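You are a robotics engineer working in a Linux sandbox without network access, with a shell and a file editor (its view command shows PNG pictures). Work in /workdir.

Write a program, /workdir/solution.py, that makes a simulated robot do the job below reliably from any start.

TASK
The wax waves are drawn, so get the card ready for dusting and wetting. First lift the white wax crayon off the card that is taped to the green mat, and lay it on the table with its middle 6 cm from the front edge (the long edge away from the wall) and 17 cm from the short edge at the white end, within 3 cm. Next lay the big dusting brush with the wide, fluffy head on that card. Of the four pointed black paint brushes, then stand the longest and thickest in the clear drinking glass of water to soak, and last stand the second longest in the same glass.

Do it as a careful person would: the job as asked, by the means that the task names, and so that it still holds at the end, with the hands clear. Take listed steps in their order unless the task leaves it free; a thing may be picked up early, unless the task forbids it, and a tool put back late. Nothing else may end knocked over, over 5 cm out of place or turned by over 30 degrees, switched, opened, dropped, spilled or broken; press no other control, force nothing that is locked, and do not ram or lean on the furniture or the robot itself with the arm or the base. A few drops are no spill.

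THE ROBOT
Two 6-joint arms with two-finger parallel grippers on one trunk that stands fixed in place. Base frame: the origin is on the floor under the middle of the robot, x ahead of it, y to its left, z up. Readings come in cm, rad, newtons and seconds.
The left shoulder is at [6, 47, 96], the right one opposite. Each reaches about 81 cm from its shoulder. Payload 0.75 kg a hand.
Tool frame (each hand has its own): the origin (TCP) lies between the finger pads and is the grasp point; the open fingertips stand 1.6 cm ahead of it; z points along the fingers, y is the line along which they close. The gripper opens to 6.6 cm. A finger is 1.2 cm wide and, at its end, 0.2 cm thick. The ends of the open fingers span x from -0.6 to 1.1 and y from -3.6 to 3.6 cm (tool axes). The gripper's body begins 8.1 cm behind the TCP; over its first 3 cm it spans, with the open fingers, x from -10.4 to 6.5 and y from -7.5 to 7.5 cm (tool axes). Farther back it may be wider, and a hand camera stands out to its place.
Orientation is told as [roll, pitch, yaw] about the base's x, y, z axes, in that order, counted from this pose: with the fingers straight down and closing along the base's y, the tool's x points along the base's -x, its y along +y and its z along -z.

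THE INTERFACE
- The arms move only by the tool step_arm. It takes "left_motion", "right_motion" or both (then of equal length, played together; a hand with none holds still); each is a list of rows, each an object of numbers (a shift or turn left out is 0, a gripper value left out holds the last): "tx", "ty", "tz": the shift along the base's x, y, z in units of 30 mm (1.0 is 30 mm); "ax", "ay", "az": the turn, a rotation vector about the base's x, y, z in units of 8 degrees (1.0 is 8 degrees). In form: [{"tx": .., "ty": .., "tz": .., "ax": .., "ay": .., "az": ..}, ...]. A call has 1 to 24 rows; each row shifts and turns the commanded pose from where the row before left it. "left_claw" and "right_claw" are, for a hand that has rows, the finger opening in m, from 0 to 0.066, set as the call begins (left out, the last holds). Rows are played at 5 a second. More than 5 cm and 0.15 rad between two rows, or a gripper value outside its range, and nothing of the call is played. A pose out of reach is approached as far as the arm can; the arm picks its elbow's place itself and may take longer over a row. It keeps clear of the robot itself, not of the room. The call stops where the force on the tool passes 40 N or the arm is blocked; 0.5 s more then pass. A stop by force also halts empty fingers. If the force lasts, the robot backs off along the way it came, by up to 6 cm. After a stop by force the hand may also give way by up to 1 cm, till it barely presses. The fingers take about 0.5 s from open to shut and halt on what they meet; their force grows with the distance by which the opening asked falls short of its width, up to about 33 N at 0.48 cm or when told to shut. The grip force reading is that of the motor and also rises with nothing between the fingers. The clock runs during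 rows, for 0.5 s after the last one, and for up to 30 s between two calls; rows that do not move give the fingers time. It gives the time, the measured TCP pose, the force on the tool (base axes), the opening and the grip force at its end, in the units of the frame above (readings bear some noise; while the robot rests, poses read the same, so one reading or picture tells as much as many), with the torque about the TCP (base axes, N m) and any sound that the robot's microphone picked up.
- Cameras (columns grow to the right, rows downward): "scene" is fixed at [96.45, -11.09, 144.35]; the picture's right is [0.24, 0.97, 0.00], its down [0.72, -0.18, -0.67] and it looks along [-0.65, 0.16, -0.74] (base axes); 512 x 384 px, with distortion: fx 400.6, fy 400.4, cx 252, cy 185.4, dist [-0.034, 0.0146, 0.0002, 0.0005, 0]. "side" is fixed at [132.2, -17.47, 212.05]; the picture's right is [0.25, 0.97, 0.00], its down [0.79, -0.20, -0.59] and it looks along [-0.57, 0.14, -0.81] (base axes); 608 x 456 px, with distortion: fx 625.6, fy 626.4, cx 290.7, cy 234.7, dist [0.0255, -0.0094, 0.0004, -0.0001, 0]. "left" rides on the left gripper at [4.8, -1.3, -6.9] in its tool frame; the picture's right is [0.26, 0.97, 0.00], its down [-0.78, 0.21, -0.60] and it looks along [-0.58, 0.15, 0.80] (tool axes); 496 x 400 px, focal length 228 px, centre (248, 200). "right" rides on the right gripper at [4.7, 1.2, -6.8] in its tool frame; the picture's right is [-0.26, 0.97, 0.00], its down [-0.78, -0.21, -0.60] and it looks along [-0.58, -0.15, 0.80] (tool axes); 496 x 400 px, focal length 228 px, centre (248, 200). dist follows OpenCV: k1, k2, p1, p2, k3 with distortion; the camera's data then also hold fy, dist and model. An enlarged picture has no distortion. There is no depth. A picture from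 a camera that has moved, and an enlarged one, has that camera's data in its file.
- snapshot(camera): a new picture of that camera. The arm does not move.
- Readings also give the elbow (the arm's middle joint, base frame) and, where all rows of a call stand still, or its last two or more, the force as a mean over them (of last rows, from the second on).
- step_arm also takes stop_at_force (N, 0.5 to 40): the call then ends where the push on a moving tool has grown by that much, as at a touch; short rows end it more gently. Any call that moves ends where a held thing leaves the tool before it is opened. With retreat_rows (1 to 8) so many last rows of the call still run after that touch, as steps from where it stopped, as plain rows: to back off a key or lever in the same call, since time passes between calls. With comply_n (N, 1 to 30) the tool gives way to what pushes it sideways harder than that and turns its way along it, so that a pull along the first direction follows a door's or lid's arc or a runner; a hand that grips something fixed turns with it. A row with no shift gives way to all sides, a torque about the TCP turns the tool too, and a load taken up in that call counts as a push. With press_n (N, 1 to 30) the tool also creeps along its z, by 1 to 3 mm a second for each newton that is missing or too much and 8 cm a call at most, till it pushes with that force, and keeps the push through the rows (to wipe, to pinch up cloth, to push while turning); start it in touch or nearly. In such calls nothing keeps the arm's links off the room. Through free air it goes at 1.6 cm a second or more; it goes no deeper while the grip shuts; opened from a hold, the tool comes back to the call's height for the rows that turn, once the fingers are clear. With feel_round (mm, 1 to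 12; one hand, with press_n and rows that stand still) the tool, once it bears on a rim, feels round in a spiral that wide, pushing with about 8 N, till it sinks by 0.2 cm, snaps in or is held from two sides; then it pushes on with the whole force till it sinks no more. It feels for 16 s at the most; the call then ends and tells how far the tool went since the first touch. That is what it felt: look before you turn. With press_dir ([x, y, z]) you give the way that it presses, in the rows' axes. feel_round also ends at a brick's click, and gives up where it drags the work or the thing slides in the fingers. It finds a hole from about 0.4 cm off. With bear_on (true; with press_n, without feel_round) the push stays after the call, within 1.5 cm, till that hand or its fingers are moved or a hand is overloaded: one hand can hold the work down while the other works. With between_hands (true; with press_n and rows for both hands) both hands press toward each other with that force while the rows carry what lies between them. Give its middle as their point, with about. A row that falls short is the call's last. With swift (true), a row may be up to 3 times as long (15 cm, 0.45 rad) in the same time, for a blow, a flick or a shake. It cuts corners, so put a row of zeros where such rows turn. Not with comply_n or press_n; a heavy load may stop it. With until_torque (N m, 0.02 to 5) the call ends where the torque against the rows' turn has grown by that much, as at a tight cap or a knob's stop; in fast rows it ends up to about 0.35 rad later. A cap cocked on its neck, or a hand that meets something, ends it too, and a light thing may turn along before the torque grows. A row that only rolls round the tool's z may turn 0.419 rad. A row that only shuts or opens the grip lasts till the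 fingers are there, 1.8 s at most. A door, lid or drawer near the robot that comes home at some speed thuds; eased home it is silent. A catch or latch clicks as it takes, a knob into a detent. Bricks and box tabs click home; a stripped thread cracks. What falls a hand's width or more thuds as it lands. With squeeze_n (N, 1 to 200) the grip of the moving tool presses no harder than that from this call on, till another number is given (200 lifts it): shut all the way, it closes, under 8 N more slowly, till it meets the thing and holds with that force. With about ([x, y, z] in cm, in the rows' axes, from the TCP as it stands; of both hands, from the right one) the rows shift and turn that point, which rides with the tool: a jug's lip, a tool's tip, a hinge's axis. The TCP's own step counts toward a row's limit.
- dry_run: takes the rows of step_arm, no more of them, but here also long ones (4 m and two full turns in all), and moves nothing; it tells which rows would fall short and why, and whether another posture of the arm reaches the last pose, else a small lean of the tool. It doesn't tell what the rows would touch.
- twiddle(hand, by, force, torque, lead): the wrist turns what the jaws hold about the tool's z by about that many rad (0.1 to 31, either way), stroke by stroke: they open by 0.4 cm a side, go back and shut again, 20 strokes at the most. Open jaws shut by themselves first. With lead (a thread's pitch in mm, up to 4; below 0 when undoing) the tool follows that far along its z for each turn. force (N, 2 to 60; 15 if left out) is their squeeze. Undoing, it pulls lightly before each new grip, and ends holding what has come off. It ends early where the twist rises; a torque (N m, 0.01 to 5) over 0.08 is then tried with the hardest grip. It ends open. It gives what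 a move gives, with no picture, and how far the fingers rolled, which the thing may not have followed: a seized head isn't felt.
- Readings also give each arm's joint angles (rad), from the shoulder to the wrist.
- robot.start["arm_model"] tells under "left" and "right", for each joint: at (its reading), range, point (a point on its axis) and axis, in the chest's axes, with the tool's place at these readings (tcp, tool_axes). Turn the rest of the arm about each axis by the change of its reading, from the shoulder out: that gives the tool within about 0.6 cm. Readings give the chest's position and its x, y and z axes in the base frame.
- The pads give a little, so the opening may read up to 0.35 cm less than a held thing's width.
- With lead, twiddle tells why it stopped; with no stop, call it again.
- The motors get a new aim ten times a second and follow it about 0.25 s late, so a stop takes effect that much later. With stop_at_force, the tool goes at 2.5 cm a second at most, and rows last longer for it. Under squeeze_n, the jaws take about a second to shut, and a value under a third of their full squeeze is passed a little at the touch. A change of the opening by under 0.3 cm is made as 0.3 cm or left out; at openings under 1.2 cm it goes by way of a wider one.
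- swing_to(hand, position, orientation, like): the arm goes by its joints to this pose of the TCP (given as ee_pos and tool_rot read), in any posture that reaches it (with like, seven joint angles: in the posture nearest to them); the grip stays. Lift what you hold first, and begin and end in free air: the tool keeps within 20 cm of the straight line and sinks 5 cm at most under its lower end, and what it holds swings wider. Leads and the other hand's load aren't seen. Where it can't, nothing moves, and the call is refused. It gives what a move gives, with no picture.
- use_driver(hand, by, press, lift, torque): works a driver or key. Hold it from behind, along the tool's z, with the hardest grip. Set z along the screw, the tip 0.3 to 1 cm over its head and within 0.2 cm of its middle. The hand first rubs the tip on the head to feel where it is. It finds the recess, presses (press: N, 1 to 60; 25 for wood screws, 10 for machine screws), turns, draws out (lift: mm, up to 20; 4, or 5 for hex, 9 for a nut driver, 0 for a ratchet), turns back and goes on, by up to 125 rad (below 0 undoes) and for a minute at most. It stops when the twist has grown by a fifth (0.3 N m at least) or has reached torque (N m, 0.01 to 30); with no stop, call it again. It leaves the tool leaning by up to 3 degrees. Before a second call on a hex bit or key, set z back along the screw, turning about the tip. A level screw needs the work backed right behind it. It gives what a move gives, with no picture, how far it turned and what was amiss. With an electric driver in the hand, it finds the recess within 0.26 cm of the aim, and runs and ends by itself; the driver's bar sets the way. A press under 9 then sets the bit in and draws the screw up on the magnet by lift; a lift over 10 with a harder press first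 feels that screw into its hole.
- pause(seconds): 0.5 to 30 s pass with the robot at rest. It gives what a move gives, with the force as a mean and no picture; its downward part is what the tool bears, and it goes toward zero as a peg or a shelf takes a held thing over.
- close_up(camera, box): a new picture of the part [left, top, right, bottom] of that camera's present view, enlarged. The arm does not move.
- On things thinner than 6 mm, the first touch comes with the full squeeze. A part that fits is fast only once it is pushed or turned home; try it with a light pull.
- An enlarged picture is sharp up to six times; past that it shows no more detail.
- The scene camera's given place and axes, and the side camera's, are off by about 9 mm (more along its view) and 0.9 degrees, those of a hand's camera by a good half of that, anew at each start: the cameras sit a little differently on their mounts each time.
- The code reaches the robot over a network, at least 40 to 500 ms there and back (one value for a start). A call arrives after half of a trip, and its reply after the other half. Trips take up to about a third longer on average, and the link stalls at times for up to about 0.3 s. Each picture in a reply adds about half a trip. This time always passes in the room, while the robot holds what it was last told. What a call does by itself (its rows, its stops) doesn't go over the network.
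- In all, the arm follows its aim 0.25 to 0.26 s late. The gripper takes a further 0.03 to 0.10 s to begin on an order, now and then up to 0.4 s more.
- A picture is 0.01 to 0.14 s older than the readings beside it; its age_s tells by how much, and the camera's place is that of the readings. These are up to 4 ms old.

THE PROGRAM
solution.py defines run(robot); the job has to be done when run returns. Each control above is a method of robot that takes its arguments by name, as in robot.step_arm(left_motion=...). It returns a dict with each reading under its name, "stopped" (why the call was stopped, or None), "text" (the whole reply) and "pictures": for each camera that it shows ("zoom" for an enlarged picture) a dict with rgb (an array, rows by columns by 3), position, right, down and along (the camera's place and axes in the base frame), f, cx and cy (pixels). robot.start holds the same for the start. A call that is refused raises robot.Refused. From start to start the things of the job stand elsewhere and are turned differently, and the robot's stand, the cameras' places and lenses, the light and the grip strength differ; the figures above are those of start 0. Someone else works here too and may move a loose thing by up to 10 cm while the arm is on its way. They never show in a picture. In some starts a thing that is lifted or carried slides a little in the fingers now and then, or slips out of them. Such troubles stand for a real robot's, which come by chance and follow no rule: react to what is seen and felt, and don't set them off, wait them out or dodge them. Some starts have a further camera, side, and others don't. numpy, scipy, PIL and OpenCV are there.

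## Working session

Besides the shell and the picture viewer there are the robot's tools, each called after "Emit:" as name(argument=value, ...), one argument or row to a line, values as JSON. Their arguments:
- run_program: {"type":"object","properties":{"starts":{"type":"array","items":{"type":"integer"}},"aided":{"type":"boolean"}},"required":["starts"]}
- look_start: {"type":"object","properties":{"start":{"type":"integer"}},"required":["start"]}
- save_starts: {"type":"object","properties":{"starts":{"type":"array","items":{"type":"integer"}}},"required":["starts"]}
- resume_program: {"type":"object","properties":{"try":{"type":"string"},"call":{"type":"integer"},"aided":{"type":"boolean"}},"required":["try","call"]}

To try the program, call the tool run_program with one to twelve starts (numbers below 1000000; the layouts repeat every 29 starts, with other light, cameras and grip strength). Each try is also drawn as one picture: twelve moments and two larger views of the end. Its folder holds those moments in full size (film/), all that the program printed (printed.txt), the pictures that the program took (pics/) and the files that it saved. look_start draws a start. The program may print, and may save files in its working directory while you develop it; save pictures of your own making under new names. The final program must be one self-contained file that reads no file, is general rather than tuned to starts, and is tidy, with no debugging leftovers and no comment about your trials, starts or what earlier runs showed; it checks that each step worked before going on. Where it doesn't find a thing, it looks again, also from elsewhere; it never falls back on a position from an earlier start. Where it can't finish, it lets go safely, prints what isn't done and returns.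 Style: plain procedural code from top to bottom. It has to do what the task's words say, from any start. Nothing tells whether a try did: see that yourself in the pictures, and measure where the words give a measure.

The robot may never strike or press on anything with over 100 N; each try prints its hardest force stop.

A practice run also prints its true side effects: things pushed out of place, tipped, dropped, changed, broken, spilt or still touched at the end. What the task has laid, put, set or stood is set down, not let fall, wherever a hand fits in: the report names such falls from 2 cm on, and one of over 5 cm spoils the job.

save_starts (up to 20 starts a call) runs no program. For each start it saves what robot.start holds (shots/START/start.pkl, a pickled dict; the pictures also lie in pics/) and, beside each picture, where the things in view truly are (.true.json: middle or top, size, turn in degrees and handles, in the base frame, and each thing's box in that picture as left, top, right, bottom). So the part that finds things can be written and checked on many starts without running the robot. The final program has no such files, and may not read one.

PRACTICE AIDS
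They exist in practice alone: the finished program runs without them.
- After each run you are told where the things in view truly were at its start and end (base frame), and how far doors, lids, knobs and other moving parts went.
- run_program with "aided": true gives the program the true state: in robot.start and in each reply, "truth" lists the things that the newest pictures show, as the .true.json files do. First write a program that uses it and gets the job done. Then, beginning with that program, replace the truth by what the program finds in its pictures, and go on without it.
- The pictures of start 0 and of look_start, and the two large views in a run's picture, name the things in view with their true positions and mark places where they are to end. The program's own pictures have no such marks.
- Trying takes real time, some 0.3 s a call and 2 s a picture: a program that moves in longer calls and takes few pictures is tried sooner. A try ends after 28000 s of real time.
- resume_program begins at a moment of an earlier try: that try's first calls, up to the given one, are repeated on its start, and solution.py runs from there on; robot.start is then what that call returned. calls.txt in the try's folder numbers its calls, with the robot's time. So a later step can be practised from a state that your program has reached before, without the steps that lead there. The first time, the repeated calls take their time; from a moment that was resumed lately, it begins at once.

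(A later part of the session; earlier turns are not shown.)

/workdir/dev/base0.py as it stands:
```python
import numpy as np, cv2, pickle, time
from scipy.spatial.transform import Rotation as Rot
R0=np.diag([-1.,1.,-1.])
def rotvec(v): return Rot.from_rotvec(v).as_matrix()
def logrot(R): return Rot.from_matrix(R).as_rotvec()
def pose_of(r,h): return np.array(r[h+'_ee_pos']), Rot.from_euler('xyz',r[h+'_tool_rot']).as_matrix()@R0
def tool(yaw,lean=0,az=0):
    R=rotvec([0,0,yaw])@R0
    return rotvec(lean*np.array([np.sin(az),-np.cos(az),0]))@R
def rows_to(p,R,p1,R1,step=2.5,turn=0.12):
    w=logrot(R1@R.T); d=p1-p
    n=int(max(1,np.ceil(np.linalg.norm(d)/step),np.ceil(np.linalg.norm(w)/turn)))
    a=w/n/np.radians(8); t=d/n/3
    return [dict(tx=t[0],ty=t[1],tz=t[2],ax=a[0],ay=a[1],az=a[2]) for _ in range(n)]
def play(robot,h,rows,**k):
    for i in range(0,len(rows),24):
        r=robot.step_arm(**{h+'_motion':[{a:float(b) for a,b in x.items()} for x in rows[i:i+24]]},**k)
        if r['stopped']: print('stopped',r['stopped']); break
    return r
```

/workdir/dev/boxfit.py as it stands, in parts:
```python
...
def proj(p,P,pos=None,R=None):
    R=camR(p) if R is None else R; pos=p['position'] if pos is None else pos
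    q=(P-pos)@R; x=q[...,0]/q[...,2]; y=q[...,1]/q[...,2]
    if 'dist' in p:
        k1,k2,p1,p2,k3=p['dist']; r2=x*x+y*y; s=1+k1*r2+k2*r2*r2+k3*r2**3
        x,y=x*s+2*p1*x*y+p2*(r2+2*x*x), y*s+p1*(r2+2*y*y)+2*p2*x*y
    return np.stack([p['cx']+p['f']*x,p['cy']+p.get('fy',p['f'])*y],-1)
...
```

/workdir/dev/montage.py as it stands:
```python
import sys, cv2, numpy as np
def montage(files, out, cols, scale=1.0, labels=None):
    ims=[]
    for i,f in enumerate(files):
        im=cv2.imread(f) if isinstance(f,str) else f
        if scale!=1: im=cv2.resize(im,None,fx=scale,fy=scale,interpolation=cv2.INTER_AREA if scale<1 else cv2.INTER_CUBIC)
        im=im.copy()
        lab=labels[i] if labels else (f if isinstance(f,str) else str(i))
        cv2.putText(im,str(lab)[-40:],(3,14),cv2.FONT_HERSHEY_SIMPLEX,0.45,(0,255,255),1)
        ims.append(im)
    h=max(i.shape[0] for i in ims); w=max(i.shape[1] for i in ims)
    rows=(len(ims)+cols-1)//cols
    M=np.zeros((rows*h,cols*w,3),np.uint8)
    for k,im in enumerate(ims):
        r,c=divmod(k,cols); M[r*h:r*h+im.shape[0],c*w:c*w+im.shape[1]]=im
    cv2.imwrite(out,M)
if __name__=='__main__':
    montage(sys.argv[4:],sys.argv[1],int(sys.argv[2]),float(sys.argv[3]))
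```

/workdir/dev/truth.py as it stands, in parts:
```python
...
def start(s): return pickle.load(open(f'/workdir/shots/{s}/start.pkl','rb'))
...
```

View /workdir/dev/m1.png

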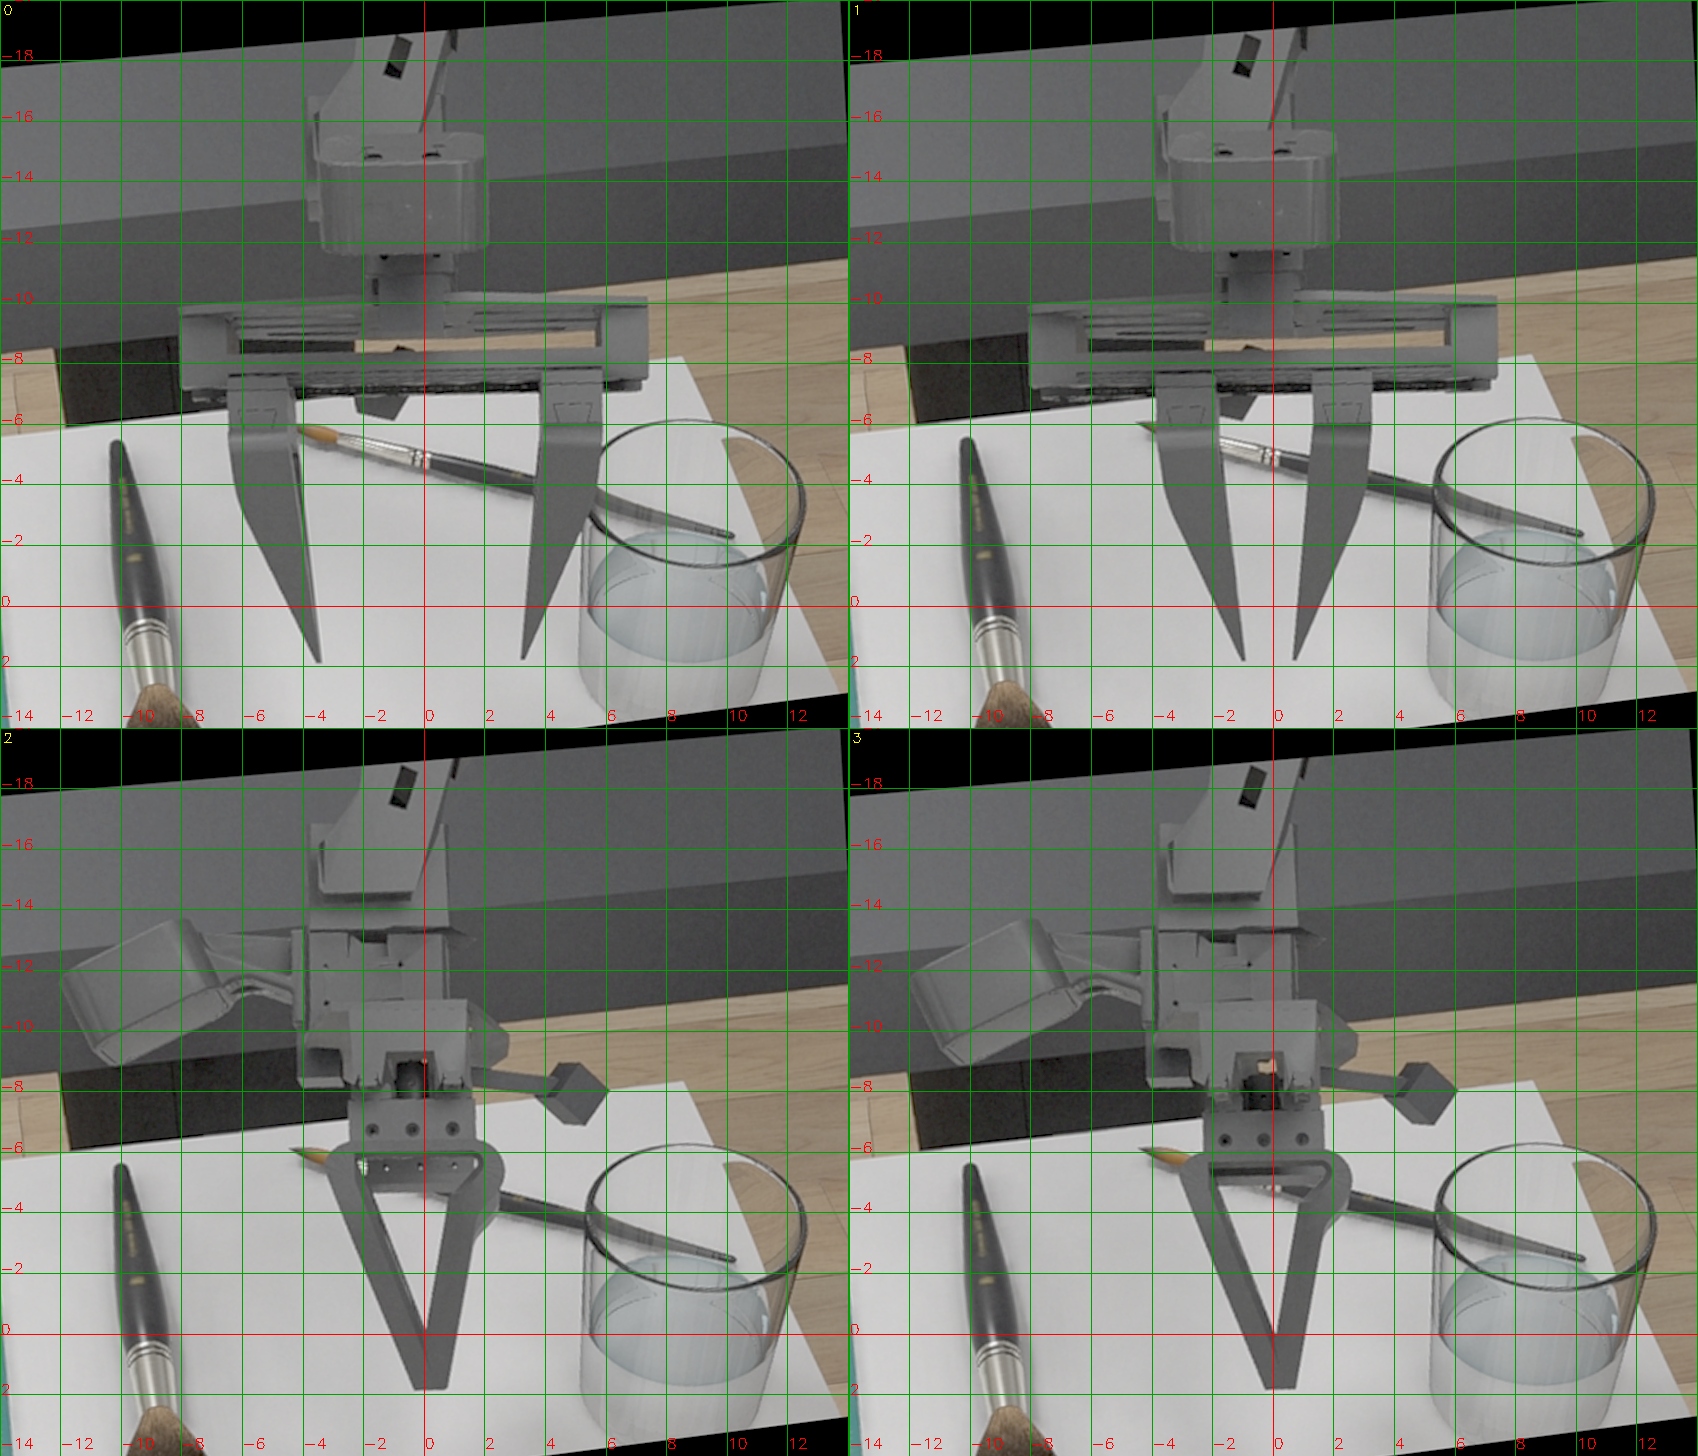

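```bash
cd /workdir; cat dev/base0.py > solution.py; cat >> solution.py <<'E'
def run(robot):
    r=robot.start
    S=r['pictures']['scene']; Rc=np.array([S['right'],S['down'],S['along']]).T
    log={}
    for t in r['truth']:
        if 'centre' in t and t['name'] in ('white wax crayon','soft dusting brush','thick paint brush','medium paint brush','brush glass'):
            c=(t['centre']-S['position'])@Rc; u=S['cx']+S['f']*c[0]/c[2]; v=S['cy']+S['f']*c[1]/c[2]; k=(max(t['size'])/2+3)*S['f']/c[2]
            s=robot.close_up(camera='scene',box=[int(max(0,u-k)),int(max(0,v-k*.75)),int(min(512,u+k)),int(min(384,v+k*.75))])
            log[t['name']]=(t,s['pictures']['zoom'])
    pickle.dump(log,open('log.pkl','wb'))
E
python3 - <<'E'
import sys; sys.path.insert(0,'dev')
from montage import montage
from boxfit import *
ims=[]
for s,c in ((20,'scene'),(8,'scene'),(10,'side'),(0,'side'),(14,'scene'),(7,'scene')):
    p=pickle.load(open(f'shots/{s}/start.pkl','rb'))['pictures'][c]
    im=(255*(p['rgb'][...,::-1]/255.)**0.5).astype(np.uint8)
    for x,z,col in ((17,83.3,(0,0,255)),(17,79.3,(0,255,0))):
        P=np.array([[x,y,z] for y in np.arange(-58,59,2.)]); P=P[(P-p['position'])@p['along']>10]
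        for a in proj(p,P): cv2.circle(im,(int(a[0]),int(a[1])),1,col,-1)
    ims.append(im)
montage(ims,'dev/m1.png',3)
E
```

```text
(no output)
```

Emit:
run_program(
  starts=[22],
  aided=true,
)

```text
start 22: the program ran to its end; ended at 1 s after 5 calls; force stops 0; side effects: none; picture: runs/006_start22/film.png
truly, at the start (base frame, cm): white wax crayon middle [37.9, -17.8, 76.7], turned 79.0 degrees; front of the craft table top [35.5, -55.0, 76.0], turned -90.0 degrees; soft dusting brush middle [34.0, -6.0, 77.0], turned 0.0 degrees; watercolour card middle [38.8, -18.9, 76.2], turned -90.0 degrees; thick paint brush middle [49.4, 3.9, 76.6], turned -87.0 degrees; brush glass top [30.5, 14.5, 77.2], turned -122.0 degrees; medium paint brush middle [43.1, 7.6, 76.4], turned -83.0 degrees; brush glass middle [30.5, 14.5, 80.6], turned -122.0 degrees; bottom-edge tape strip middle [31.8, -18.9, 76.2], turned -90.0 degrees; left-edge tape strip middle [39.0, -13.5, 76.3], turned 180.0 degrees; small craft mat middle [39.0, -19.0, 76.1], turned -90.0 degrees; right-edge tape strip middle [38.9, -24.4, 76.3], turned -180.0 degrees; top-edge tape strip middle [45.7, -18.9, 76.2], turned -90.0 degrees; flat greeting card middle [59.0, -2.0, 76.0], turned -93.0 degrees; practice card middle [61.0, -16.0, 76.0], turned -86.0 degrees; fine paint brush middle [62.2, -32.7, 76.3], turned 4.0 degrees
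truly, at the end (base frame, cm): white wax crayon middle [37.9, -17.8, 76.7], turned 79.0 degrees; front of the craft table top [35.5, -55.0, 76.0], turned -90.0 degrees; soft dusting brush middle [34.0, -6.0, 77.0], turned 0.0 degrees; watercolour card middle [38.8, -18.9, 76.2], turned -90.0 degrees; thick paint brush middle [49.4, 3.9, 76.6], turned -87.0 degrees; brush glass top [30.5, 14.5, 77.2], turned -122.0 degrees; medium paint brush middle [43.1, 7.6, 76.4], turned -83.0 degrees; brush glass middle [30.5, 14.5, 80.6], turned -122.0 degrees; bottom-edge tape strip middle [31.8, -18.9, 76.2], turned -90.0 degrees; left-edge tape strip middle [39.0, -13.5, 76.3], turned 180.0 degrees; small craft mat middle [39.0, -19.0, 76.1], turned -90.0 degrees; right-edge tape strip middle [38.9, -24.4, 76.3], turned -180.0 degrees; top-edge tape strip middle [45.7, -18.9, 76.2], turned -90.0 degrees; flat greeting card middle [59.0, -2.0, 76.0], turned -93.0 degrees; practice card middle [61.0, -16.0, 76.0], turned -86.0 degrees; fine paint brush middle [62.2, -32.7, 76.3], turned 4.0 degrees
```

View /workdir/dev/m1.png

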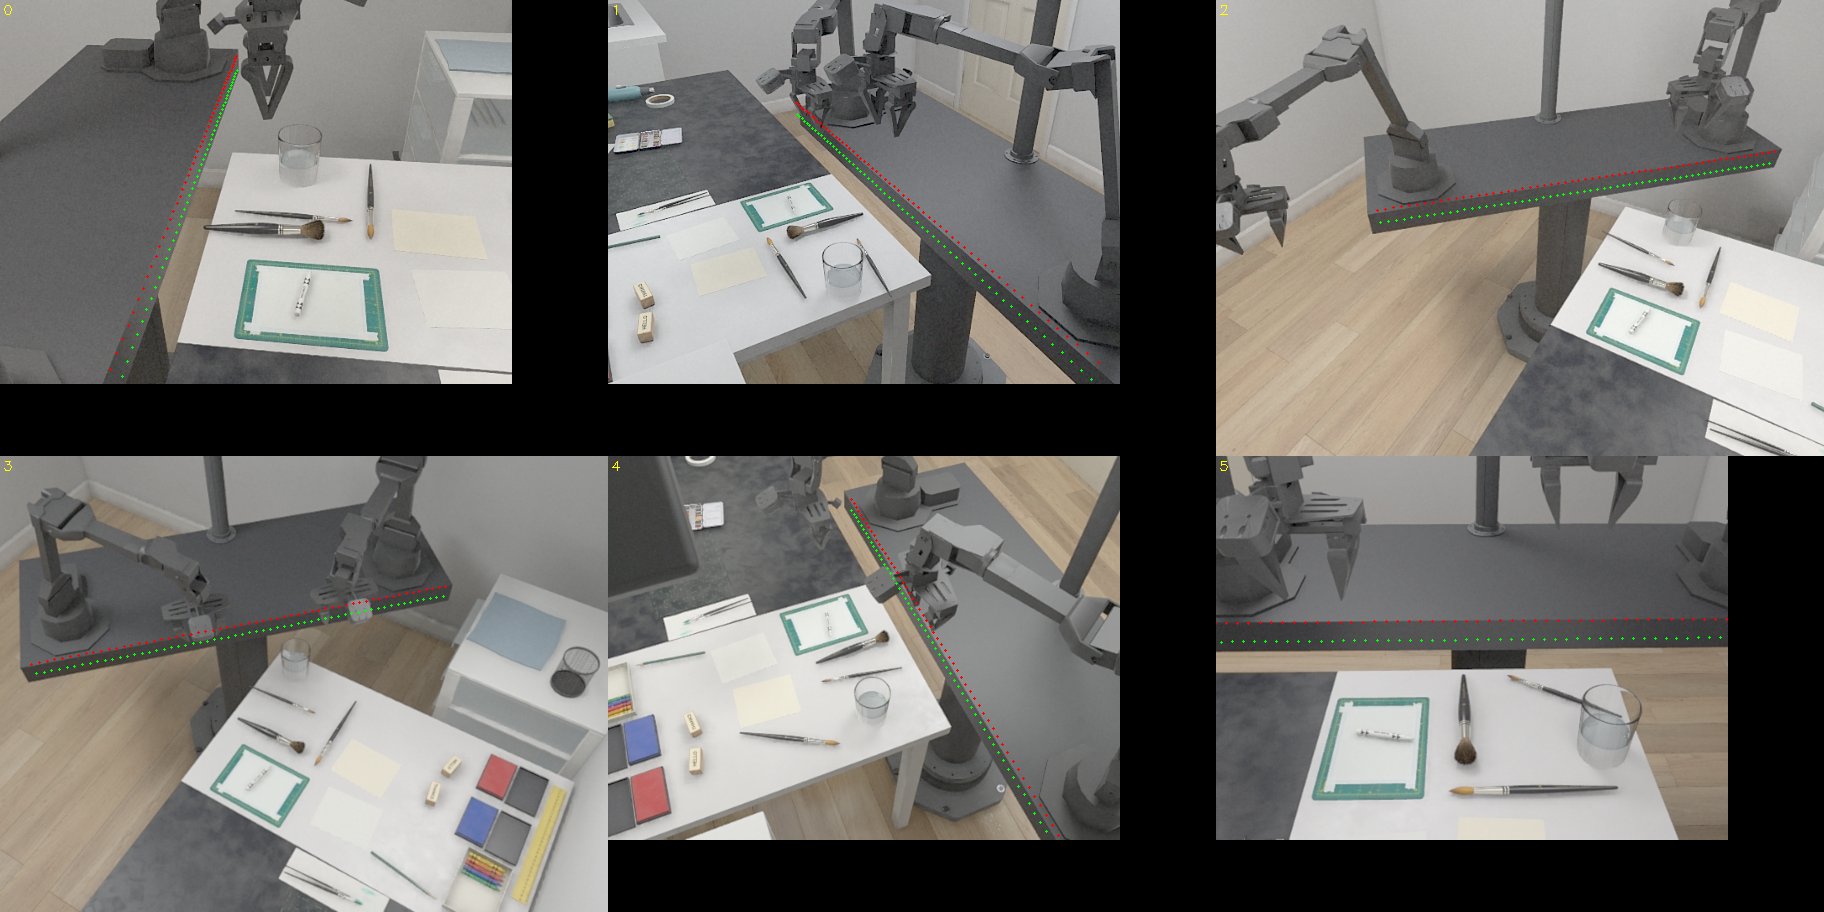

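```bash
cd /workdir; python3 - <<'E'
import sys; sys.path.insert(0,'dev')
from boxfit import *
L=pickle.load(open('runs/006_start22/log.pkl','rb'))
ims=[]
for n,(t,p) in L.items():
    if 'glass' in n: continue
    a=np.radians(t['yaw']); d=np.array([np.cos(a),np.sin(a),0]); c=np.array(t['centre']); v=c-p['position']; e=np.cross(d,v); e/=np.linalg.norm(e)
    k=60; s=np.arange(-13,13,1/k); tt=np.arange(-3,3,1/k)
    uv=proj(p,c+s[None,:,None]*d+tt[:,None,None]*e).astype(np.float32)
    im=cv2.remap(p['rgb'][...,::-1],uv[...,0],uv[...,1],cv2.INTER_CUBIC)
    for x in range(-13,13): cv2.line(im,((x+13)*k,0),((x+13)*k,6*k),(0,160,0),1); cv2.putText(im,str(x),((x+13)*k+2,6*k-5),0,.5,(0,0,255))
    for y in range(-3,3): cv2.line(im,(0,(y+3)*k),(26*k,(y+3)*k),(0,160,0),1)
    ims.append(im); print(n,t)
cv2.imwrite('dev/m1.png',np.vstack(ims))
t,p=L['brush glass']; print(t); cv2.imwrite('dev/m2.png',cv2.resize(p['rgb'][...,::-1],None,fx=1.5,fy=1.5))
E
```

```text
white wax crayon {'name': 'white wax crayon', 'centre': [37.9, -17.8, 76.7], 'size': [8.8, 0.8, 0.8], 'yaw': 79.0, 'tilt': 0, 'foot_top_z': [76.2, 77.1]}
soft dusting brush {'name': 'soft dusting brush', 'centre': [34.0, -6.0, 77.0], 'size': [19.8, 3.1, 3.1], 'yaw': 0.0, 'tilt': 3, 'foot_top_z': [74.9, 79.2]}
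thick paint brush {'name': 'thick paint brush', 'centre': [49.4, 3.9, 76.6], 'size': [22.5, 1.1, 1.1], 'yaw': -87.0, 'tilt': 0, 'foot_top_z': [75.9, 77.2]}
medium paint brush {'name': 'medium paint brush', 'centre': [43.1, 7.6, 76.4], 'size': [20.0, 0.9, 0.9], 'yaw': -83.0, 'tilt': 1, 'foot_top_z': [75.9, 77.0]}
{'name': 'brush glass', 'centre': [30.5, 14.5, 80.6], 'size': [8.0, 7.8, 9.2], 'yaw': -122.0, 'tilt': 0, 'foot_top_z': [76.0, 85.2]}
```

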